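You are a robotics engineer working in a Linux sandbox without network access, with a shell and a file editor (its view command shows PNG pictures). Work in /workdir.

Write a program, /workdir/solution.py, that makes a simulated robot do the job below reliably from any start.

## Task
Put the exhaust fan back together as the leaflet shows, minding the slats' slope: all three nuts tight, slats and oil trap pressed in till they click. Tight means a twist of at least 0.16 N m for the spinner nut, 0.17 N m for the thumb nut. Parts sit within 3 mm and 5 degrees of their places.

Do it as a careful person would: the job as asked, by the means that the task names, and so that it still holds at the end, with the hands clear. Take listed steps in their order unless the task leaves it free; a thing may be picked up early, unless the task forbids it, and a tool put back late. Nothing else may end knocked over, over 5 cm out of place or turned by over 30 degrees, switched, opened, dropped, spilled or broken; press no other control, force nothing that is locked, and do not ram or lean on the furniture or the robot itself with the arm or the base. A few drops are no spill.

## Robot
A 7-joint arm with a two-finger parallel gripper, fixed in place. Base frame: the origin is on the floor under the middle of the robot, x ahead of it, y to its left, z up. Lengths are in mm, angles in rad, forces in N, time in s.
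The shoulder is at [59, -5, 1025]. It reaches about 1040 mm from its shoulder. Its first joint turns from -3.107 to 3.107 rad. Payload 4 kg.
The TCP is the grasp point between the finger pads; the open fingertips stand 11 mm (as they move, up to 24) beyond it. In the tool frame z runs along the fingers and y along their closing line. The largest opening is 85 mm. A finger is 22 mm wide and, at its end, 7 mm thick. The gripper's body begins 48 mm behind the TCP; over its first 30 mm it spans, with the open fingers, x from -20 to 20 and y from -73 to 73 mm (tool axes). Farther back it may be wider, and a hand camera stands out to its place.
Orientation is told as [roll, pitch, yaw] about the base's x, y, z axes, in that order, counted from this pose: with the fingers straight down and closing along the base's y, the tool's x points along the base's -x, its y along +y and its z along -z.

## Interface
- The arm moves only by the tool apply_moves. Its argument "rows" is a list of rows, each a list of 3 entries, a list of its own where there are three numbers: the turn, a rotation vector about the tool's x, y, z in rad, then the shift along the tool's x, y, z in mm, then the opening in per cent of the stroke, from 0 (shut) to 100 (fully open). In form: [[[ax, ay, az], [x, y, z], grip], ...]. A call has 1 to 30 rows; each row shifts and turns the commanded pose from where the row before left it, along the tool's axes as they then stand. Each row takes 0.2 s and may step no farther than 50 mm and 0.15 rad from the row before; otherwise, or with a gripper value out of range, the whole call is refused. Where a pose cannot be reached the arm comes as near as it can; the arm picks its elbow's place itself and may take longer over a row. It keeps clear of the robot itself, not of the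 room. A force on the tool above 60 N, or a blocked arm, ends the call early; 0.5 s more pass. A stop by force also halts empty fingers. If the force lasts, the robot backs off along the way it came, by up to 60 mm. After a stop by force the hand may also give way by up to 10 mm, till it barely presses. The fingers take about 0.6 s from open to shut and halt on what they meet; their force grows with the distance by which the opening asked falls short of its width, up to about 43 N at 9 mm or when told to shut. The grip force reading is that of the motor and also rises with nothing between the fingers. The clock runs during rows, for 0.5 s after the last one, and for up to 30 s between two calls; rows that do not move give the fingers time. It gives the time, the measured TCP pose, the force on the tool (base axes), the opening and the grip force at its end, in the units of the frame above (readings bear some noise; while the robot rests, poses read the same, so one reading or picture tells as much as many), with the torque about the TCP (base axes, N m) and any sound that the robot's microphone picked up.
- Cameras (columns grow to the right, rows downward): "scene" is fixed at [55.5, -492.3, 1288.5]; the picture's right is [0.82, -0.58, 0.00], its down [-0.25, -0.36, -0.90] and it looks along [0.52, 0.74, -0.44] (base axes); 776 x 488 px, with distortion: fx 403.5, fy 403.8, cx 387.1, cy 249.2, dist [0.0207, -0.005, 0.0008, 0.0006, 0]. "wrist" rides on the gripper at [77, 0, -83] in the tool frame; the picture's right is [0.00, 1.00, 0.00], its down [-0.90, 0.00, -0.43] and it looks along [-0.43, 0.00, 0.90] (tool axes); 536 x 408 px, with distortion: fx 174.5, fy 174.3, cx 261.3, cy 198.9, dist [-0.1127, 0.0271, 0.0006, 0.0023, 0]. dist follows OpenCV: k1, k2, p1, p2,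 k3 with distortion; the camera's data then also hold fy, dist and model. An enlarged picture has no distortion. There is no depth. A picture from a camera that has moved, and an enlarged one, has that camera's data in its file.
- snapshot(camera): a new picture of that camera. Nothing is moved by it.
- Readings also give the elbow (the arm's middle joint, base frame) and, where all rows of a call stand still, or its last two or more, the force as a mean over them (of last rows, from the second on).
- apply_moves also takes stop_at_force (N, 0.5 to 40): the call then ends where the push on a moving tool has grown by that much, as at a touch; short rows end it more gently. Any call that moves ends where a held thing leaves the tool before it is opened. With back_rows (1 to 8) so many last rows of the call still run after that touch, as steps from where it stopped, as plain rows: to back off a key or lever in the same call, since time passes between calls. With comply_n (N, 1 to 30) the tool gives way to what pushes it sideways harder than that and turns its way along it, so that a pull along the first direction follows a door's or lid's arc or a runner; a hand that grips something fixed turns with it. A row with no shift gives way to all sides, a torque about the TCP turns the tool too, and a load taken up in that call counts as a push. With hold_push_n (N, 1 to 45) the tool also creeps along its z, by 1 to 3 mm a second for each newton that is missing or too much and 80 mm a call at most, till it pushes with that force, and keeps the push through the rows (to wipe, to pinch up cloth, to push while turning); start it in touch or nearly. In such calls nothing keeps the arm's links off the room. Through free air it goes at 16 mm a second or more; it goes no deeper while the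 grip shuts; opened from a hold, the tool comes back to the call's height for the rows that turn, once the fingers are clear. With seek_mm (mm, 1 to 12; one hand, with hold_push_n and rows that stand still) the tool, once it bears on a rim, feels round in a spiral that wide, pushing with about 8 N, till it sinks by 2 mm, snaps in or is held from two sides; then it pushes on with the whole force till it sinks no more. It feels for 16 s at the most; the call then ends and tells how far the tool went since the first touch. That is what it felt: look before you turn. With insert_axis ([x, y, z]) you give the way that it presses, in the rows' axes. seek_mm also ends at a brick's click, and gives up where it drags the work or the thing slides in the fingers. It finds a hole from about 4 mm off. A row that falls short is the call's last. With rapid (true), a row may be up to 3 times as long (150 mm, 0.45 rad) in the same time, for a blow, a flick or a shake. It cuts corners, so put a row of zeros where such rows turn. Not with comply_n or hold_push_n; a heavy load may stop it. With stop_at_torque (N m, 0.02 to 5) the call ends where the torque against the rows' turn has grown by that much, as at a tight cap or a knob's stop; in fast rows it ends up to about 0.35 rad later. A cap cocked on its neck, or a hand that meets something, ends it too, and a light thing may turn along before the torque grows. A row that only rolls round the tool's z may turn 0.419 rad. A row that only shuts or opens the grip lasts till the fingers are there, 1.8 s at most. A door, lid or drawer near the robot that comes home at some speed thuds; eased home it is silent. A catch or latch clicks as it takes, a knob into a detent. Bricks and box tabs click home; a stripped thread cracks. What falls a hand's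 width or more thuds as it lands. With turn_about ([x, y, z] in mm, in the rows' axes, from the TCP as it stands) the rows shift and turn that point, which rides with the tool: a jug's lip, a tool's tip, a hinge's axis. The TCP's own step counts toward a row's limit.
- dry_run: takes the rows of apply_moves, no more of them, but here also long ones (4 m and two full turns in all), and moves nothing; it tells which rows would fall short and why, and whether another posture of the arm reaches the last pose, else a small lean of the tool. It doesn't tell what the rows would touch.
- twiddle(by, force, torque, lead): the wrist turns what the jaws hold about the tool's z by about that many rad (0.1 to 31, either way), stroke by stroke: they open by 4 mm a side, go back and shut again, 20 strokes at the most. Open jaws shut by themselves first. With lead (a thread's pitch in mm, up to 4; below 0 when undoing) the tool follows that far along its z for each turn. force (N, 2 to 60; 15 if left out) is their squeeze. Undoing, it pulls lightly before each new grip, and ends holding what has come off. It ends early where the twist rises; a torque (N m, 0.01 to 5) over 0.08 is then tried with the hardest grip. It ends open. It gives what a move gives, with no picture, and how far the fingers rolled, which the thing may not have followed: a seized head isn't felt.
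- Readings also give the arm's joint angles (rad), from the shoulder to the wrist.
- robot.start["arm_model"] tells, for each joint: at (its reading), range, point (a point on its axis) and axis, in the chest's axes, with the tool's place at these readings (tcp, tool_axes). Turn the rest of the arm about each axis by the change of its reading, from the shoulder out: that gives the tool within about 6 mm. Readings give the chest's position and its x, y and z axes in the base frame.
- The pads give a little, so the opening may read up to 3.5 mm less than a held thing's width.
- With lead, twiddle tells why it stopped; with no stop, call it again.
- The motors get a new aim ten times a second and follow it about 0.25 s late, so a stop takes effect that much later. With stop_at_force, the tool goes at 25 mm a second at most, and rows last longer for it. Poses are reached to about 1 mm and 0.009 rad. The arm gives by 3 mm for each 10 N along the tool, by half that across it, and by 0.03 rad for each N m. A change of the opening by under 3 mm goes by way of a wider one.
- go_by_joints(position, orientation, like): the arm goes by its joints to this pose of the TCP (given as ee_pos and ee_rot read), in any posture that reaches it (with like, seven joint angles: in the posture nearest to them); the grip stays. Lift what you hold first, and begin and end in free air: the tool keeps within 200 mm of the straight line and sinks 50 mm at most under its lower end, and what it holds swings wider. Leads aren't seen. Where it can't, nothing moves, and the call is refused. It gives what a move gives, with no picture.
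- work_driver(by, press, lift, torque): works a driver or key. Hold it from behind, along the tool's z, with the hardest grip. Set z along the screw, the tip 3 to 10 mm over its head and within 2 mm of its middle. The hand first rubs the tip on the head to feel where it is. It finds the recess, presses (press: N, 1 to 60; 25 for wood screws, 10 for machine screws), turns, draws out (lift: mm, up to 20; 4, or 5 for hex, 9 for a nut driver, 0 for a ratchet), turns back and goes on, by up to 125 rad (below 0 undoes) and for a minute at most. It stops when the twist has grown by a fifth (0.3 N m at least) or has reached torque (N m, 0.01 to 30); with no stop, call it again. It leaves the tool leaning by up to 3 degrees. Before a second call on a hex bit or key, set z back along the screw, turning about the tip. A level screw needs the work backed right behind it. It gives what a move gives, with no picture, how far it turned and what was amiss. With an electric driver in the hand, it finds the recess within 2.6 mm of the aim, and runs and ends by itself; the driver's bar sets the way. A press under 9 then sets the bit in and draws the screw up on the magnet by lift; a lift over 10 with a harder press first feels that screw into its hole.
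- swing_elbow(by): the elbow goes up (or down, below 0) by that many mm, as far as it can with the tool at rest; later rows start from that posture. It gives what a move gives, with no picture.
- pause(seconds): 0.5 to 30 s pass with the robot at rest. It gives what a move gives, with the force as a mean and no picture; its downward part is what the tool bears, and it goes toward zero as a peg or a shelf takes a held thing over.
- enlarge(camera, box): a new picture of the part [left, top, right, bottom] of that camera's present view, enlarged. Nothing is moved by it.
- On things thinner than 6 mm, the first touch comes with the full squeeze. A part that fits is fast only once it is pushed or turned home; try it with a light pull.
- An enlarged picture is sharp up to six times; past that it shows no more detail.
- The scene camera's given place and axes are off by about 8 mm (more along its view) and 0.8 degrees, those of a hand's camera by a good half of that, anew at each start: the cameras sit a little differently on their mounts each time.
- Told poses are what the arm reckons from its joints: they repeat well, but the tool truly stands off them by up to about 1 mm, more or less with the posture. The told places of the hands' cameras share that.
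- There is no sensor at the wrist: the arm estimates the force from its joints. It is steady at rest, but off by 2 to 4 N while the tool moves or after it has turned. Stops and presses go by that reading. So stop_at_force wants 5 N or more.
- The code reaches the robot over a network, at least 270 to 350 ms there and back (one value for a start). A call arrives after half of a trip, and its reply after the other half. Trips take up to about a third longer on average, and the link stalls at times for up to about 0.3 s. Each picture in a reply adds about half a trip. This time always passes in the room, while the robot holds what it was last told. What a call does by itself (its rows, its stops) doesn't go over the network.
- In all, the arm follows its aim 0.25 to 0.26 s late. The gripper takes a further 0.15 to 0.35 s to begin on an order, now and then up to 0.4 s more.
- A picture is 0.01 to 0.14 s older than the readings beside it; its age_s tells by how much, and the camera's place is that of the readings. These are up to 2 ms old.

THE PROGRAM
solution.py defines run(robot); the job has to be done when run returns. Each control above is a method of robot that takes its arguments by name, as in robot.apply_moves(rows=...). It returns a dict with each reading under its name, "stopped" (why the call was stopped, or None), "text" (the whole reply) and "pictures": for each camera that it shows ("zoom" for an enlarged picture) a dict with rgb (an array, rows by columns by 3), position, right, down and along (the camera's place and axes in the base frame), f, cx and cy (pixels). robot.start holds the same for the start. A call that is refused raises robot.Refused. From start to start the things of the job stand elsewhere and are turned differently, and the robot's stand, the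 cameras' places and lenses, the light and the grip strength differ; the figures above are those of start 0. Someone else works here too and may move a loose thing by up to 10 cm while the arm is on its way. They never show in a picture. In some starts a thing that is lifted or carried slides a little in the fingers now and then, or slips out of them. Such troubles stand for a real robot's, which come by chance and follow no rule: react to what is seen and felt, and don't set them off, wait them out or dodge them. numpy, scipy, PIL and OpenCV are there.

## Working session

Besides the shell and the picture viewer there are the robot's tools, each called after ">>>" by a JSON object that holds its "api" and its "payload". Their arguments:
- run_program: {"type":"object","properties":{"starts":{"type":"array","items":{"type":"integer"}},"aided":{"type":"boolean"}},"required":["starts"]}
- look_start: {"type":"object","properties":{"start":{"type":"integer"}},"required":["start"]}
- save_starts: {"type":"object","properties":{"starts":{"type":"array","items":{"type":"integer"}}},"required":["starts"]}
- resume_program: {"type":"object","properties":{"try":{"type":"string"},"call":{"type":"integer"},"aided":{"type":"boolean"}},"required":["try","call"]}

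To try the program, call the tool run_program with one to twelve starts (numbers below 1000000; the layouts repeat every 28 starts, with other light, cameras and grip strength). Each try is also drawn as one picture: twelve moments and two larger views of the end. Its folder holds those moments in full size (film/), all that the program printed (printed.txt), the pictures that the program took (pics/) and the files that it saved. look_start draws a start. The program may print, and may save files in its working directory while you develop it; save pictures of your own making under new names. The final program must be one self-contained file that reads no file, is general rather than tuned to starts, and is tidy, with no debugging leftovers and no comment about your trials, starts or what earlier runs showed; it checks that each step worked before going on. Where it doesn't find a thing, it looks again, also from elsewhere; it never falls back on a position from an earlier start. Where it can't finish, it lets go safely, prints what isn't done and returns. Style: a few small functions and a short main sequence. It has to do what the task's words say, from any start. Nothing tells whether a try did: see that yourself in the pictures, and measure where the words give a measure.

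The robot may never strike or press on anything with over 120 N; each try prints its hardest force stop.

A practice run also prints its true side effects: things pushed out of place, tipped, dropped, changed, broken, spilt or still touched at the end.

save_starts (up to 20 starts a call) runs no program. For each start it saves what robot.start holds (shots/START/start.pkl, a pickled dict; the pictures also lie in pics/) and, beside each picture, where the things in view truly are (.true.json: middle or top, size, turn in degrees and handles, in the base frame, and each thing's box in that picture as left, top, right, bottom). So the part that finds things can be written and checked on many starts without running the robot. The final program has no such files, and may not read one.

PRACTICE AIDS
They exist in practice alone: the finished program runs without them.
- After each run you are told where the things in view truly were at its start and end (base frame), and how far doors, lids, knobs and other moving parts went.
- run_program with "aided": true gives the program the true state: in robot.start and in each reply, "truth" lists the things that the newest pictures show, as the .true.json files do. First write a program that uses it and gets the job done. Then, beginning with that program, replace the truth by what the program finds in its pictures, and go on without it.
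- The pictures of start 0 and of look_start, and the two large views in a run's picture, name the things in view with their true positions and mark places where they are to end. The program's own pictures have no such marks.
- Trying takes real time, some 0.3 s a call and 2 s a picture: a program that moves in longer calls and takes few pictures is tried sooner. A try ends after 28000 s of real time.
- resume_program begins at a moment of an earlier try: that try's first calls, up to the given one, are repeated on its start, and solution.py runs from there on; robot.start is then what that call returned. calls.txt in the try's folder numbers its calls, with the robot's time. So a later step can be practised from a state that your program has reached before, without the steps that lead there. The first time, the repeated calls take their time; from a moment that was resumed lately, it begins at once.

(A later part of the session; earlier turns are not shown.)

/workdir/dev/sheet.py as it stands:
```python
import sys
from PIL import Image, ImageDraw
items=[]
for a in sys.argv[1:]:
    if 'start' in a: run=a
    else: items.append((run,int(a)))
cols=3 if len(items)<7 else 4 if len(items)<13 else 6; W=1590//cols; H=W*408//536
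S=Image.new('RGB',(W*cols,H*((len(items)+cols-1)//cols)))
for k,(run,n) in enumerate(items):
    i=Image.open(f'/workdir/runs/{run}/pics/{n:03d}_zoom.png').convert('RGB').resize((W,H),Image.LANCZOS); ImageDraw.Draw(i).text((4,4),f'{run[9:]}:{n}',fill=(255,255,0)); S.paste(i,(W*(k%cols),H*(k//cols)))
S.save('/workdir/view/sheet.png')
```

```bash
cd /workdir && cat solution.py
```

```text
"""Puts the exhaust fan together in the order of its leaflet.

Poses are 4 x 4 matrices in the base frame; lengths are in mm, angles in rad.
"""
from collections import namedtuple
from contextlib import suppress
from functools import cache, cached_property

import cv2
import numpy as np
from numpy import pi
from numpy.linalg import inv, norm
from scipy.spatial import KDTree
from scipy.spatial.transform import Rotation


class Trouble(Exception):
    """A step did not go as it should."""


class Unseated(Trouble):
    """A part lies on the fan, but not in its seat."""


class Lost(Exception):
    """A part is nowhere to be found."""


# ---------------------------------------------------------------- geometry

def shift(x=0.0, y=0.0, z=0.0):
    pose = np.eye(4)
    pose[:3, 3] = x, y, z
    return pose


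def turn(x=0.0, y=0.0, z=0.0):
    pose = np.eye(4)
    pose[:3, :3] = cv2.Rodrigues(np.array([x, y, z], float))[0]
    return pose


def rotvec(pose):
    return Rotation.from_matrix(pose[:3, :3]).as_rotvec()


def place(pose):
    return pose[:3, 3]


def apply(pose, points):
    return np.asarray(points) @ pose[:3, :3].T + place(pose)


def raised(pose, by):
    return shift(z=by) @ pose


def wrap(angle):
    return (angle + pi) % (2 * pi) - pi


def lean_and_yaw(pose):
    """Splits an orientation into a turn about the vertical and, after it, a lean off the vertical."""
    x, y, z = pose[:3, 2]
    lean = np.array([-y, x, 0]) * np.arctan2(np.hypot(x, y), z) / max(np.hypot(x, y), 1e-9)
    level = turn(*-lean) @ pose
    return lean, np.arctan2(level[1, 0], level[0, 0])


DOWN = turn(x=pi)


# ---------------------------------------------------------------- the arm

SHOULDER = np.array([60.0, 0.0, 1025.0])
UPPER_ARM, FOREARM, HAND = 420.7, 314.4, 309.5
REACH, STROKE = 730.0, 85.0


def fingertip(opening):
    """How far the fingertips stand beyond the TCP."""
    return np.sqrt(57.15 ** 2 - (opening / 2 - 5.5) ** 2) - 32.9


def bearing(point):
    return np.arctan2(point[1] - SHOULDER[1], point[0] - SHOULDER[0])


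def spin(tool):
    """The tool's turn away from the middle of the last joint's range."""
    return wrap(lean_and_yaw(tool @ DOWN)[1] - bearing(place(tool)))


def reachable(tool, margin=0.0):
    """Whether the arm, elbow up, gets to this pose with some room left in every joint."""
    wrist = apply(tool, [0, 0, -HAND])
    span = norm(wrist - SHOULDER)
    ahead = apply(turn(z=-bearing(place(tool))), wrist - SHOULDER)[0]
    if not 260 < span < REACH - margin or ahead < 130 or abs(spin(tool)) > 2.5:
        return False
    elbow = np.arccos((span ** 2 - UPPER_ARM ** 2 - FOREARM ** 2) / (2 * UPPER_ARM * FOREARM))
    pitch = (np.arccos((wrist[2] - SHOULDER[2]) / span)
             + np.arctan2(UPPER_ARM * np.sin(elbow), FOREARM + UPPER_ARM * np.cos(elbow)))
    x, y, z = (inv(turn(z=bearing(wrist)) @ turn(y=pitch)) @ tool)[:3, 2]
    return pitch - elbow > 0.15 and 0.25 < np.arccos(z) < 1.97 and abs(np.arctan2(y, x)) < 1.5


def within_reach(tool):
    """The pose, drawn in toward the robot as far as the arm's length asks."""
    x, y, z = apply(tool, [0, 0, -HAND]) - SHOULDER
    excess = max(0.0, 1 - np.sqrt((REACH + 3) ** 2 - z ** 2) / np.hypot(x, y))
    return shift(-x * excess, -y * excess) @ tool


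def overhead(tool, height):
    """The pose raised to that height, and righted as far as the arm needs it there."""
    lean, yaw = lean_and_yaw(tool @ DOWN)
    poses = [within_reach(shift(*place(tool)[:2], height) @ turn(*share * lean) @ turn(z=yaw) @ DOWN)
             for share in np.linspace(1, 0, 11)]
    return next((pose for pose in poses if reachable(pose, margin=-4)), poses[0])


def way(start, end, step):
    """Poses along a straight line, turning the way round that the last joint allows."""
    (lean0, yaw0), (lean1, _) = lean_and_yaw(start @ DOWN), lean_and_yaw(end @ DOWN)
    swing = spin(end) - spin(start) + bearing(place(end)) - bearing(place(start))
    path = place(end) - place(start)
    count = int(max(norm(path) / step, np.hypot(swing, norm(lean1 - lean0)) / 0.12)) + 1
    return [within_reach(shift(*place(start) + s * path) @ turn(*lean0 + s * (lean1 - lean0))
                         @ turn(z=yaw0 + s * swing) @ DOWN) for s in np.arange(1, count + 1) / count]


class Arm:
    """Moves the tool. Keeps the pose that it is aimed at, the last readings and the sounds heard."""

    def __init__(self, robot):
        self.robot, self.width, self.sounds = robot, robot.start["opening"], ""
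        self.read(robot.start)

    def read(self, reply, aim=None):
        roll, pitch, yaw = reply["ee_rot"]
        self.pose = shift(*reply["ee_pos"]) @ turn(z=yaw) @ turn(y=pitch) @ turn(x=roll) @ turn(y=pi)
        self.aim = self.pose if aim is None or reply["stopped"] or "out of reach" in reply["text"] else aim
        self.opening, self.joints = reply["opening"], reply["joint angles"]
        self.force, self.torque = reply["wrist_force"], reply["torque"][2]
        self.sounds += str(reply.get("heard", ""))
        return reply["stopped"]

    def follow(self, poses, rest=2, **options):
        """Goes through the poses, one a row, and rests; gives the reason if it was stopped.
        The robot rounds the rows, so each makes up for what the one before has left."""
        poses = [*poses] + [None] * rest
        grip = float(np.clip(100 * self.width / STROKE, 0, 100))
        for first in range(0, len(poses), 30):
            aim, rows = self.aim, []
            for pose in poses[first:first + 30]:
                step = np.eye(4) if pose is None else inv(aim) @ pose
                rows.append([rotvec(step).round(3).tolist(), place(step).round(1).tolist(), grip])
                aim = aim @ shift(*rows[-1][1]) @ turn(*rows[-1][0])
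            stopped = self.read(self.robot.apply_moves(rows=rows, **options), None if "seek_mm" in options else aim)
            if stopped:
                return stopped
        return None

    def move(self, *goals, step=30, within=4.0):
        """Goes through free air by way of the goals."""
        for _ in range(3):
            poses = [self.aim]
            for goal in goals:
                poses += way(poses[-1], goal, step)
            stopped = self.follow(poses[1:])
            goals, miss = goals[-1:], norm(difference(self.pose, poses[-1]) * [1, 1, 0.3, 30, 30, 100])
            if stopped or miss > 40 or norm(self.force) > 18:
                raise Trouble(f"the arm was held up: {stopped or 'it falls short or presses on something'}")
            self.aim = self.pose
            if miss < within:
                return

    def feel(self, goal, force, step=2.5):
        """Goes slowly to the goal, or till it pushes with that force; tells whether it was stopped."""
        return bool(self.follow(way(self.aim, goal, step), rest=3, stop_at_force=force))

    def travel(self, goal, height):
        """Up to the height, across, and down to the goal."""
        self.move(*[overhead(pose, height) for pose in (self.pose, goal) if pose[2, 3] < height], goal)

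    def untwist(self, height):
        """Brings the elbow back over the hand if the arm has wound itself up."""
        if self.joints[1] < 0 or self.joints[5] < 0 or max(abs(self.joints[2]), abs(self.joints[4]) - 0.4) > 1.3:
            ahead = bearing(place(self.pose))
            self.move(raised(self.pose, max(0.0, height - self.pose[2, 3])))
            position = apply(shift(*SHOULDER[:2]) @ turn(z=ahead), [420, 0, height]).tolist()
            self.read(self.robot.go_by_joints(position=position, orientation=[0, 0, float(wrap(ahead + pi))],
                                              like=[float(ahead), 0.3, 0, 1.5, 0, 1.3, 0]))

    def jaws(self, width):
        self.width = width
        self.follow([], rest=3)


# ---------------------------------------------------------------- shapes

def line(a, b, gap=3.0):
    """Points along an edge, each with the edge's direction."""
    a, b = np.array(a, float), np.array(b, float)
    count = max(1, int(norm(b - a) / gap))
    return np.array([[a + (b - a) * (i + 1) / (count + 1), (b - a) / norm(b - a)] for i in range(count)])


def circle(radius, z, x=0.0, y=0.0, count=40):
    return np.array([[[x + radius * np.cos(a), y + radius * np.sin(a), z], [-np.sin(a), np.cos(a), 0]]
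                     for a in np.arange(count) * 2 * pi / count])


def rectangle(half_x, half_y, z, x=0.0, y=0.0, gap=3.0):
    corners = [(x + i * half_x, y + j * half_y, z) for i, j in ((-1, -1), (1, -1), (1, 1), (-1, 1))]
    return np.concatenate([line(corners[k - 1], corners[k], gap) for k in range(4)])


class Solid:
    """A convex body, given by its bounding planes and the points along its edges."""

    def __init__(self, planes, edges):
        self.planes, self.edges = np.array(planes, float), np.concatenate(edges)

    def at(self, pose):
        return Solid(self.planes @ inv(pose), [moved(pose, self.edges)])

    def distance(self, points):
        return (points @ self.planes[:, :3].T + self.planes[:, 3]).max(axis=-1)

    def hides(self, points, eye, margin=-0.25):
        """Which of the points lie in the solid or behind it, seen from the eye."""
        out = points @ self.planes[:, :3].T + self.planes[:, 3] - margin
        rate = (eye - points) @ self.planes[:, :3].T + 1e-9
        enter = np.where(rate < 0, -out / rate, 0).max(axis=1)
        leave = np.where(rate > 0, -out / rate, 1).min(axis=1)
        return np.maximum(enter, 0) < np.minimum(leave, 1)


def moved(pose, edges):
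    return np.stack([apply(pose, edges[:, 0]), edges[:, 1] @ pose[:3, :3].T], axis=1)


def block(half_x, half_y, low, high, x=0.0, y=0.0, gap=3.0):
    planes = [[1, 0, 0, -x - half_x], [-1, 0, 0, x - half_x], [0, 1, 0, -y - half_y], [0, -1, 0, y - half_y],
              [0, 0, 1, -high], [0, 0, -1, low]]
    posts = [line((x + i, y + j, low), (x + i, y + j, high), gap)
             for i in (-half_x, half_x) for j in (-half_y, half_y)]
    return Solid(planes, [rectangle(half_x, half_y, z, x, y, gap) for z in (low, high)] + posts)


def drum(radius, low, high, x=0.0, y=0.0):
    sides = [[np.cos(a), np.sin(a), 0, -radius - x * np.cos(a) - y * np.sin(a)] for a in np.arange(24) * pi / 12]
    return Solid(sides + [[0, 0, 1, -high], [0, 0, -1, low]], [circle(radius, z, x, y) for z in (low, high)])


@cache
def gripper(opening):
    """The pads, the fingers' links and the gripper's body, in the tool frame."""
    tip, inner = fingertip(opening), opening / 2
    solids = [block(20, 45, -78, -48, gap=8), block(14, 70, -90, -48, gap=8), block(30, 40, -95, -78, gap=8),
              block(38, 42, -140, -95, gap=8)]
    for side in (-1, 1):
        solids += [block(11, 3.7, tip - 38, tip, y=side * (inner + 3.7)),
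                   block(8, 4, tip - 38, tip - 12, y=side * (inner + 11), gap=6),
                   block(19.5, 10, -48, tip - 38, y=side * (inner + 11), gap=8),
                   block(14, 10, -48, tip - 44, y=side * (inner + 28), gap=8)]
    return solids


class Shape:
    """A part, with its origin under its middle. A camera knows it by its edges, and by the colour at its core
    (least and most hue, saturation and brightness). rolls are the ways in which it may lie. Pictures of it reach
    as far as field; that is made wider where the edges only roughly match the part. A true fit scores over sure."""

    def __init__(self, name, solids, edges, core, colour, rolls=(0,), rounded=False, field=None, sure=0.4):
        self.name, self.solids, self.core, self.colour = name, solids, core[:, 0], colour
        self.rounded, self.sure = rounded, sure
        self.edges = np.random.default_rng(0).permutation(np.concatenate(edges))
        self.hull = np.concatenate([solid.edges[:, 0] for solid in solids])
        self.middle = np.array([0, 0, self.hull[:, 2].max() / 2])
        self.radius = norm(self.hull - self.middle, axis=1).max()
        self.field = field or 0.9 * self.radius + 20
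        self.stances = [raised(turn(x=roll), -apply(turn(x=roll), self.hull)[:, 2].min()) for roll in rolls]

    def hides(self, pose, points, eye, margin=-0.25):
        points, eye = apply(inv(pose), points), apply(inv(pose), eye)
        return np.any([solid.hides(points, eye, margin) for solid in self.solids], axis=0)

    def seen_from(self, pose, eye, count=None):
        """The edges that the part doesn't hide itself, and the flanks of a round one."""
        edges = self.edges[:count]
        if self.rounded:
            x, y, _ = apply(inv(pose), eye)
            radius, _, height = self.solids[0].edges[:, 0].max(axis=0)
            flanks = np.concatenate([line((0, side, 0), (0, side, height), radius / 7) for side in (-radius, radius)])
            edges = np.concatenate([edges, moved(turn(z=np.arctan2(y, x)), flanks)])
        edges = moved(pose, edges)
        return edges[~self.hides(pose, edges[:, 0], eye)]


def edges_of(*solids):
    return [solid.edges for solid in solids]


def ring(name, radius, height, hole, colour, rolls):
    body = drum(radius, 0, height)
    return Shape(name, [body], [body.edges, circle(hole, height, count=20)],
                 circle((radius + hole) / 2, height - 1, count=6), colour, rolls, rounded=True)


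FLANGE, STUD_TIP, POCKET_Y = 84.0, 111.0, -119.4
STUDS = [(-91, 94), (91, 94)]
SLOTS = [64, 32, 0, -32, -64]
BLADE = shift(z=18.2) @ turn(x=0.75)
SLAT_SOLIDS = [block(5.8, 9.4, 10.3, 35, gap=2), block(80, 12.9, -1.1, 1.1, gap=8).at(BLADE),
               *[block(*size, x=x, gap=2.5) for x in (-85, 85) for size in ((4.8, 9.4, 8, 26.6), (4.1, 7.3, 0, 8))]]
WALLS = [block(*size, 0, FLANGE, y=78 + size[1], gap=8).at(turn(z=yaw + k * pi / 2))
         for k in range(4) for yaw, size in ((0, (105, 13.5)), (pi / 4, (32, 19)))]
TRAP_SOLIDS = [block(24.8, 10.7, 0, 35), block(27.7, 13.3, 35, 43.5)]

HOUSING = Shape("housing", [*WALLS, block(31, 14.5, 50, FLANGE, y=POCKET_Y),
                            *[drum(3, FLANGE, STUD_TIP, *stud) for stud in STUDS]],
                [circle(77.8, FLANGE, count=90), rectangle(104.7, 104.7, FLANGE, gap=8),
                 rectangle(25.3, 11.3, FLANGE, y=POCKET_Y)],
                circle(92, FLANGE, count=12), [(-60, 0, 70), (300, 0.4, 300)])
POCKET = Shape("pocket", HOUSING.solids[8:9],
               [rectangle(*size, FLANGE, y=POCKET_Y, gap=2) for size in ((25.3, 11.3), (30.8, 14.4))],
               circle(13, FLANGE, y=POCKET_Y), HOUSING.colour)
SPACER = ring("spacer", 10.8, 9.8, 4.3, [(33, 0.08, 60), (75, 1, 300)], (0, pi / 2))
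ROTOR = Shape("rotor", [drum(18, 0, 26), drum(73, 4, 22)], [circle(17.8, 25.7), circle(4.1, 26, count=24)],
              circle(11, 25, count=8), [(200, 0.35, 50), (228, 1, 300)], rounded=True, sure=0.5)
WASHER = ring("washer", 12.8, 4, 4.3, [(-15, 0.3, 50), (13, 1, 300)], (0, 0.45, 0.85))
SPINNER = Shape("spinner nut", [drum(16.3, 0, 10.6), drum(11, 10.6, 18), drum(5, 18, 21)],
                [circle(16.3, 0), circle(16.3, 10.6)], circle(8, 15, count=6),
                [(150, 0, 110), (300, 0.17, 300)], (0, pi / 2), rounded=True, field=90)
< truncated lines 339-1004 >
...l], (1, 0.5, 0.3))
    tilt = 0.08 * (shape not in NUTS)
    slips = [*[shift(z=z) for z in range(-6, 7, 3)], turn(y=tilt), turn(y=-tilt)]
    pose = kept
    for spread in ([0.03, 0.5, 3, roll, 0.002, roll], [3, 0.5, 3, roll, tilt, roll]):
        slid = [refine(shape, slip @ kept, views, spread, (3, 2, 1, 0.5, 0.3)) for slip in slips]
        score, pose = best([(score + 0.07, pose), *slid])
    if score < shape.sure:
        raise Trouble(f"the {shape.name} sits askew in the fingers")
    bench.held = bench.held._replace(tool=inv(pose))


def pick(bench, shape, pose, views, grip):
    arm = bench.arm
    arm.width = grip.width + grip.spare
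    bench.travel(pose @ grip.tool @ shift(z=-40))
    view = bench.eye.look(apply(pose, shape.middle), shape.field, bench.assembly())
    if len(view.visible(shape, pose)) > 20 and refine(shape, pose, [view], [1, 1, 1, 0, 0, 0.01])[0] < shape.sure:
        raise Trouble(f"the {shape.name} is no longer where it was")
    rise = 0.02 if abs(pose[2, 3] - bench.floor(pose)) < 0.5 else 1
    pose = refine(shape, pose, [*views, view], [1, 1, rise, 0, 0, 0.01 * (not shape.rounded)])[1]
    tool = pose @ grip.tool
    bench.tried += [tool, tool @ turn(z=pi)]
    blocked = arm.feel(tool @ shift(z=-12), 20, step=5)
    if shape is WASHER and not blocked:
        arm.feel(tool @ shift(z=10), 8, step=1.5)
        sunk = place(inv(tool) @ arm.pose)[2] + fingertip(arm.opening) - fingertip(grip.width)
        arm.follow([tool @ shift(z=sunk - 0.2)])
    elif not blocked:
        arm.feel(tool, 15)
    if place(inv(tool) @ arm.pose)[2] < -2.5:
        raise Trouble(f"the fingers don't get down round the {shape.name}")
    arm.jaws(0)
    if not max(0.3, grip.width - 4) < arm.opening < grip.width + 3:
        raise Trouble(f"the fingers missed the {shape.name}")
    views, roll = look_in_hand(bench, shape, inv(arm.pose) @ pose), 0.03 * (not shape.rounded)
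    held = refine(shape, inv(arm.pose) @ pose, views, [0.5, 1, 0.05, roll, 0.003, roll], (2, 1, 0.5, 0.3))[1]
    if bench.on_fan(pose) and not lift_off(arm, raised(arm.pose, 30)):
        raise Trouble(f"the {shape.name} is caught on the fan")
    bench.held = grip._replace(tool=inv(held))
    arm.move(raised(arm.pose, 30), step=8)


def release(bench, back=40):
    """Opens the fingers and draws them back."""
    bench.arm.jaws(min(STROKE, bench.arm.opening + (bench.held.spare if bench.held else 8)))
    bench.held = None
    bench.arm.move(bench.arm.pose @ shift(z=-back), step=10)


def put_down(bench, pose):
    tool = pose @ bench.held.tool
    bench.travel(raised(tool, 15))
    bench.arm.feel(raised(tool, -1.5), 10)
    release(bench)


def draw_clear(bench, step, pose):
    """Draws a round part that is hemmed in, with shut fingers on its top, to where it can be gripped.
    Gives its new pose, or None if there is no such place."""
    shape, arm, others = step.shape, bench.arm, bench.outlines()
    flat = shift(*apply(pose, shape.middle)[:2], bench.floor(pose))
    pulls = [apply(turn(z=yaw), [22, 0, 0]) for yaw in YAWS[::2]]
    for pull in sorted(pulls, key=lambda pull: -room(shape, shift(*pull) @ flat, others))[:4]:
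        tools = [shift(*apply(pose, 2 * shape.middle) - 0.2 * pull) @ grip.tool for grip in round_grips(0, 0, 0.95, 9)]
        tool = next((tool for tool in sorted(tools, key=lambda tool: tool[2, 2] + 0.02 * abs(spin(tool))) if all(
            reachable(end) and clearance(end, 0, bench.obstacles(), bench.table) > 1
            for end in (tool, shift(*pull) @ tool))), None)
        if tool is not None and route(bench, step, shift(*pull) @ flat, 0):
            arm.width = 0
            bench.travel(raised(tool, 12))
            arm.feel(raised(tool, -5), 6, step=1)
            arm.follow(way(raised(arm.pose, -1.5), shift(*pull) @ raised(arm.pose, -1.5), 2))
            arm.move(raised(arm.pose, 30), step=10)
            return shift(*pull) @ flat
    return None


def fetch(bench, step):
    """Picks a part up so that it can go into a free seat; gives that seat."""
    shape = step.shape
    for _ in range(5):
        pose, views = locate(bench, shape)
        bench.source, choice, rest = pose, route(bench, step, pose, 0), None
        if shape.radius < 25 and pose[2, 2] > 0.5 and not choice and not bench.on_fan(pose):
            rest = draw_clear(bench, step, pose)
        if rest is None:
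            grip, rest = choice or route(bench, step, pose, 1) or route(bench, step, pose, 2) or (None, None)
            if grip is None:
                raise Trouble(f"the {shape.name} can't be gripped where it lies")
            pick(bench, shape, pose, views, grip)
            if choice:
                return choice[1]
            put_down(bench, rest)
        bench.loose[shape].append((1.0, rest))
    raise Trouble(f"the {shape.name} won't lie so that it can be fitted")


def line_up(bench, step, seat):
    """Brings the held part just over its seat, by sight; gives the tool's pose for the seated part."""
    def seated():
        pose = arrival(bench, step.shape, bench.held, bench.fan @ seat, step.depth - 6, step.slack + 2)
        if pose is None:
            raise Trouble(f"the {step.shape.name} can't be fitted as it is held")
        return pose @ bench.held.tool

    bench.travel(raised(seated(), step.depth + 14))
    mind_slip(bench, step.shape)
    track(bench, step)
    tool = seated()
    bench.arm.move(raised(tool, step.depth + 3), step=4, within=0.45)
    return tool


def insert(bench, step, seat):
    """Lowers the held part into its seat, feeling for the way in if it meets a rim."""
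    arm = bench.arm
    for _ in range(3):
        tool = line_up(bench, step, seat)
        short = next((rise for rise in range(step.slack) if clearance(
            raised(tool, rise), bench.held.width + 8, bench.assembly(), bench.table) > 1.5), step.slack) + step.thread
        entered = max(step.depth - 3, short + 1.7)
        arm.sounds = ""
        arm.feel(raised(tool, max(step.depth - 8, short - 3)), 10, step=1.5)
        if step.thread and arm.pose[2, 3] - tool[2, 3] < short - 1.2:
            arm.feel(raised(tool, short - 6), 8, step=1.5)
        if arm.pose[2, 3] - tool[2, 3] > entered:
            arm.follow([], rest=5, hold_push_n=8, seek_mm=3, insert_axis=(-arm.pose[2, :3]).tolist())
            tool = raised(arm.pose, tool[2, 3] - arm.pose[2, 3])
        if short < arm.pose[2, 3] - tool[2, 3] < entered and not step.thread:
            arm.feel(raised(tool, short - 3), 15)
        if arm.pose[2, 3] - tool[2, 3] < short + 1.7 or not lift_off(arm, raised(tool, step.depth + 10)):
            return
    raise Trouble(f"the {step.shape.name} doesn't go in")


def lift_off(arm, goal):
    """Lifts the held part to the goal. If the fan holds on to it, goes back down and tells so by False."""
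    pressed = arm.pose
    arm.follow([raised(pressed, 1)])
    if arm.feel(goal, 8, step=1.5):
        arm.follow(way(arm.aim, pressed, 1.5))
        return False
    return True


# ---------------------------------------------------------------- fastening

FIRM, PITCH = 0.55, 1.0


def swing(nut, grip, sides=(-1, 1), margin=0.0):
    """How far to these sides the tool can go round the nut's axis with this grip."""
    for yaw in np.arange(0.1, 2.45, 0.1):
        if not all(reachable(nut @ turn(z=side * yaw) @ grip.tool, margin) for side in sides):
            return yaw - 0.1
    return 2.4


def orbit(arm, nut, grip, end, rest=1):
    """Takes the tool round the nut's axis to that yaw, rising and sinking with the thread. Only a pure roll may go
    in long rows, so an upright tool makes up its height in the last one."""
    start = lean_and_yaw(inv(nut) @ arm.aim @ inv(grip.tool))[1]
    upright = grip.tool[2, 2] < -0.9999 and norm(place(grip.tool)[:2]) < 0.3
    yaws = np.linspace(start, end, int(abs(end - start) / (0.3 if upright else 0.1)) + 2)[1:]
    poses = [nut @ shift(z=yaw * PITCH / (2 * pi)) @ turn(z=yaw) @ grip.tool for yaw in yaws]
    if upright:
        poses = [arm.aim @ turn(z=start - yaw) for yaw in yaws] + poses[-1:]
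    arm.follow(poses, rest)


def start_thread(bench):
    """Turns the nut that is still held, and pressed on its thread, back and then on; lets go of it."""
    nut = bench.arm.aim @ inv(bench.held.tool)
    nut = shift(*place(nut)) @ turn(z=lean_and_yaw(nut)[1])
    grip = bench.held._replace(tool=inv(nut) @ bench.arm.aim)
    for side in (1, -1):
        orbit(bench.arm, nut, grip, side * min(swing(nut, grip, [side]), 1.6))
    release(bench, 0)


def take_hold(arm, nut, grip, yaw, width):
    """Goes round the nut to that yaw, and shuts the fingers on it toward that width."""
    orbit(arm, nut, grip, yaw)
    arm.jaws(width)
    if arm.opening < grip.width - 2.6 or norm(place(arm.pose - arm.aim)[:2]) > 4:
        raise Trouble("the nut is not between the fingers")


def tighten(arm, nut, grip):
    """Turns the nut on in short steps with the hardest grip, till its ribs force the fingers apart or it bears
    a twist of FIRM; tells whether it came to that."""
    take_hold(arm, nut, grip, 0.5, 0)
    least = arm.opening
    for yaw in np.arange(0.44, -0.55, -0.06):
        orbit(arm, nut, grip, yaw, rest=2)
        least = min(least, arm.opening)
        if arm.torque > FIRM or (least < grip.width - 0.7 and arm.opening > least + 1.05):
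            return True
    return False


def screw(bench, step, seat):
    """Runs a nut down with a light grip, which slips once the nut is snug, and then tightens it."""
    arm, centre = bench.arm, place(bench.fan @ seat)
    if bench.held:
        start_thread(bench)
    nut = shift(*centre) @ turn(z=bearing(centre))
    options = [(swing(nut, grip, margin=28 if grip.cost else 5), grip)
               for grip in GRIPS[step.shape][::len(YAWS)] if grip.tool[2, 2] < 0]
    limit, grip = max(options, key=lambda pair: pair[0] - 0.5 * pair[1].cost)
    limit, arm.width = max(limit, 0.5), grip.width + grip.spare
    if norm(place(arm.pose) - centre) > 60:
        bench.travel(raised(nut @ grip.tool, 30))
    arm.move(nut @ grip.tool, step=10, within=0.7)
    for turns in (6.3, 0.6, 0.6, 0.6, 1.5, 1.5, 1.5):
        for _ in range(round(turns * pi / limit)):
            take_hold(arm, nut, grip, limit, grip.width - 3.5)
            orbit(arm, nut, grip, -limit)
            arm.jaws(grip.width + grip.spare)
        if tighten(arm, nut, grip):
            return release(bench)
        arm.jaws(grip.width + grip.spare)
    raise Unseated(f"the {step.shape.name} doesn't get tight")


def press(bench, step, seat):
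    """Presses on the part with shut fingers till it clicks, unless it has clicked already."""
    arm = bench.arm
    if bench.held:
        release(bench)
    if "snap" in arm.sounds:
        return
    top = raised(bench.fan @ seat, 2 * step.shape.middle[2])
    tools = [shift(*place(top)) @ pinch(0, (8 * bool(lean), 0, 11 * np.sin(lean)), bearing(place(top)), lean).tool
             for lean in np.arange(0, 0.75, 0.1)]
    tool = next((tool for tool in tools if reachable(raised(tool, 20))), tools[-1])
    arm.jaws(0)
    arm.move(raised(tool, 25))
    for depth in (3, 7, 11):
        arm.feel(raised(tool, -depth), 35)
        if "snap" in arm.sounds:
            return arm.move(raised(tool, 30), step=10)
    raise Unseated(f"the {step.shape.name} doesn't click")


# ---------------------------------------------------------------- the job

# A part goes down by depth from where it first meets the fan. It may be let go slack short of its seat;
# a nut goes the last of the way on its thread.
Step = namedtuple("Step", "shape seats depth slack thread landmarks fasten")
STEPS = [Step(SPACER, [shift(z=33.7)], 50, 25, 0, [HOUSING], None),
         Step(ROTOR, [shift(z=43.7)], 40, 0, 0, [HOUSING], None),
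         Step(WASHER, [shift(z=69.7)], 14, 5, 0, [HOUSING], None),
         Step(SPINNER, [shift(z=73.7)], 10, 0, 7, [HOUSING], screw),
         Step(FRAME, [shift(z=84.4)], 27, 0, 0, [HOUSING], None),
         Step(THUMB_NUT, [shift(*stud, 100.3) for stud in STUDS], 11, 0, 6.8, [FRAME], screw),
         Step(SLAT, [shift(0, y, 92.4) for y in SLOTS], 8, 0, 0, [FRAME], press),
         Step(TRAP, [shift(0, POCKET_Y, 49.3)], 35, 22, 0, [FRAME, POCKET], press)]


def free_hand(bench):
    """Lays a part that is still held back where it came from, and draws the hand back."""
    if bench.held and bench.arm.opening > 1:
        put_down(bench, bench.source)
    else:
        release(bench)


def needs_refitting(bench, step, seat, unseated):
    """Looks, after a trouble, whether the part has to be fetched again, and if so has it sought at the seat first.
    A thumb nut that is right down on its stud and yet not tight is upside down."""
    height = height_over(bench, step, seat)
    if height is not None and not unseated:
        return False
    inverted = step.shape is THUMB_NUT and height is not None and height < 3.5
    bench.loose[step.shape].append((2.0, bench.fan @ seat @ (TURNED_OVER if inverted else shift(z=5))))
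    return True


def install(bench, step):
    """Fits a part into one of the step's free seats and looks whether it sits. After a trouble it tries again,
    and looks for the part at that seat and where it lay."""
    seat, unseated, bench.source, bench.tried = None, False, None, []
    troubles = Trouble, bench.arm.robot.Refused
    for _ in range(7):
        try:
            bench.arm.untwist(SHOULDER[2] + 80)
            if seat is None or needs_refitting(bench, step, seat, unseated):
                seat = fetch(bench, step)
                insert(bench, step, seat)
            if step.fasten:
                step.fasten(bench, step, seat)
            elif bench.held:
                release(bench)
            height = height_over(bench, step, seat)
            if height is None or height > 2.5:
                raise Unseated(f"the {step.shape.name} is not seen in its place")
            return bench.fitted.append((step.shape, seat))
        except troubles as trouble:
            print(f"Trouble: {trouble}.")
            unseated = isinstance(trouble, Unseated)
            with suppress(*troubles):
                free_hand(bench)
            if bench.source is not None:
                bench.loose[step.shape].append((DOUBTFUL, bench.source))
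    raise Trouble(f"the {step.shape.name} could not be fitted")


def run(robot):
    bench = Bench(robot)
    try:
        find_housing(bench)
        for step in STEPS:
            while bench.free_seats(step):
                install(bench, step)
        print("The fan is together.")
    except (Trouble, Lost, robot.Refused) as trouble:
        undone = ", ".join(step.shape.name for step in STEPS for _ in bench.free_seats(step))
        print(f"Stopped: {trouble}. Not fitted: {undone}.")
    with suppress(Trouble, robot.Refused):
        if bench.held:
            free_hand(bench)
        bench.arm.move(raised(bench.arm.pose, 100))
```

View /workdir/runs/038_start230/film.png

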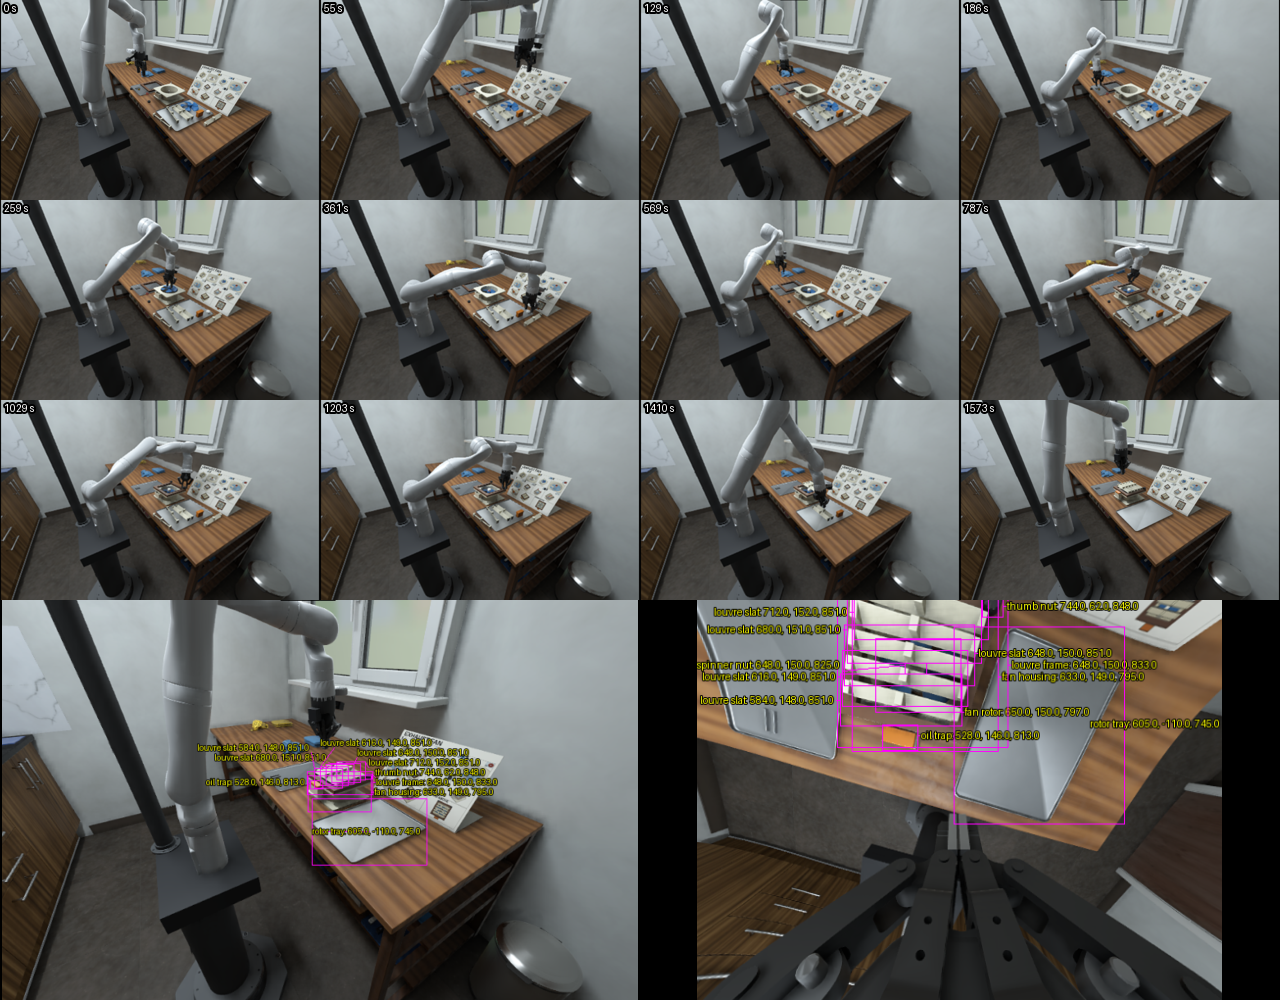

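```bash
cd /workdir && ls runs/038_start230/film; for i in runs/038_*; do echo "== $i"; cat $i/printed.txt; tail -1 $i/calls.txt | cut -c1-120; done; ls runs/038_start230/pics | grep png | tr '\n' ' '
```

```text
00_0s.png
01_55s.png
02_129s.png
03_186s.png
04_259s.png
05_361s.png
06_569s.png
07_787s.png
08_1029s.png
09_1203s.png
10_1410s.png
11_1573s.png
== runs/038_start224
Trouble: the fingers missed the washer.
Trouble: the frame is no longer where it was.
The fan is together.
675 1590.3 s apply_moves
== runs/038_start225
Trouble: the frame is no longer where it was.
The fan is together.
659 1630.8 s apply_moves
== runs/038_start226
Trouble: the oil trap doesn't go in.
The fan is together.
628 1506.8 s apply_moves
== runs/038_start227
Trouble: the nut is not between the fingers.
The fan is together.
595 1357.5 s apply_moves
== runs/038_start228
Trouble: the arm was held up: stopped in row 9: the held thing left the tool; the commanded pose is now the measured one.
The fan is together.
646 1523.8 s apply_moves
== runs/038_start229
The fan is together.
633 1466.2 s apply_moves
== runs/038_start230
Trouble: the fingers don't get down round the spacer.
Trouble: the fingers don't get down round the spacer.
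Trouble: the frame is no longer where it was.
The fan is together.
644 1573.2 s apply_moves
== runs/038_start231
The fan is together.
611 1474.9 s apply_moves
== runs/038_start232
The fan is together.
670 1628.2 s apply_moves
== runs/038_start233
The fan is together.
617 1510.9 s apply_moves
== runs/038_start234
The fan is together.
591 1371.0 s apply_moves
== runs/038_start235
Trouble: the arm was held up: stopped in row 3: the held thing left the tool; the commanded pose is now the measured one.
The fan is together.
592 1350.3 s apply_moves
000_scene.png 000_wrist.png 004_zoom.png 007_zoom.png 009_zoom.png 012_zoom.png 014_zoom.png 017_zoom.png 019_zoom.png 022_zoom.png 024_zoom.png 027_zoom.png 029_zoom.png 032_zoom.png 034_zoom.png 037_zoom.png 039_zoom.png 042_zoom.png 044_zoom.png 047_zoom.png 049_zoom.png 052_zoom.png 054_zoom.png 057_zoom.png 059_zoom.png 062_zoom.png 069_zoom.png 072_zoom.png 074_zoom.png 082_zoom.png 084_zoom.png 086_zoom.png 091_zoom.png 095_zoom.png 096_zoom.png 105_zoom.png 107_zoom.png 109_zoom.png 111_zoom.png 114_zoom.png 116_zoom.png 118_zoom.png 123_zoom.png 126_zoom.png 127_zoom.png 138_zoom.png 140_zoom.png 142_zoom.png 144_zoom.png 146_zoom.png 149_zoom.png 151_zoom.png 157_zoom.png 160_zoom.png 161_zoom.png 171_zoom.png 173_zoom.png 176_zoom.png 178_zoom.png 180_zoom.png 182_zoom.png 184_zoom.png 189_zoom.png 192_zoom.png 193_zoom.png 255_zoom.png 257_zoom.png 259_zoom.png 261_zoom.png 263_zoom.png 265_zoom.png 267_zoom.png 271_zoom.png 274_zoom.png 276_zoom.png 280_zoom.png 283_zoom.png 284_zoom.png 292_zoom.png 294_zoom.png 296_zoom.png 298_zoom.png 300_zoom.png 302_zoom.png 304_zoom.png 309_zoom.png 313_zoom.png 314_zoom.png 411_zoom.png 413_zoom.png 415_zoom.png 417_zoom.png 419_zoom.png 421_zoom.png 424_zoom.png 428_zoom.png 431_zoom.png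 432_zoom.png 512_zoom.png 514_zoom.png 516_zoom.png 518_zoom.png 520_zoom.png 522_zoom.png 524_zoom.png 528_zoom.png 531_zoom.png 532_zoom.png 541_zoom.png 544_zoom.png 546_zoom.png 548_zoom.png 550_zoom.png 552_zoom.png 554_zoom.png 558_zoom.png 562_zoom.png 563_zoom.png 572_zoom.png 574_zoom.png 576_zoom.png 579_zoom.png 581_zoom.png 583_zoom.png 585_zoom.png 589_zoom.png 593_zoom.png 594_zoom.png 601_zoom.png 603_zoom.png 605_zoom.png 607_zoom.png 609_zoom.png 611_zoom.png 614_zoom.png 618_zoom.png 621_zoom.png 622_zoom.png 631_zoom.png 633_zoom.png 635_zoom.png 637_zoom.png 639_zoom.png 641_zoom.png 643_zoom.png 647_zoom.png 650_zoom.png 651_zoom.png 660_zoom.png 662_zoom.png 664_zoom.png 666_zoom.png 668_zoom.png 670_zoom.png 672_zoom.png 676_zoom.png 679_zoom.png 680_zoom.png 681_zoom.png 693_zoom.png 696_zoom.png 698_zoom.png 700_zoom.png 
```

```bash
cd /workdir && python3 dev/sheet.py 038_start230 512 514 660 662 693 696 && echo ok
```

```text
ok
```

View /workdir/view/sheet.png

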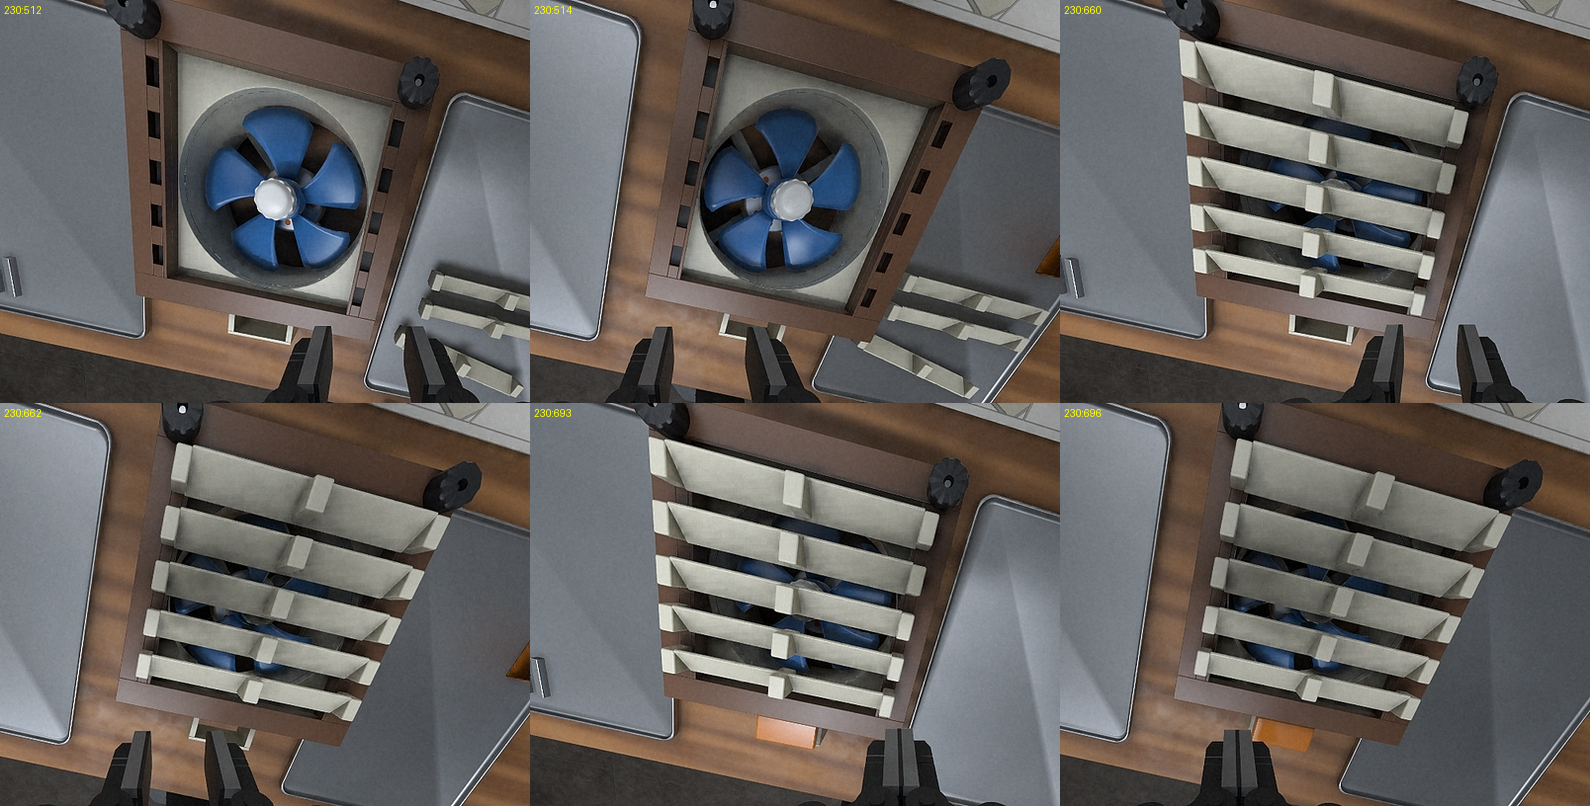

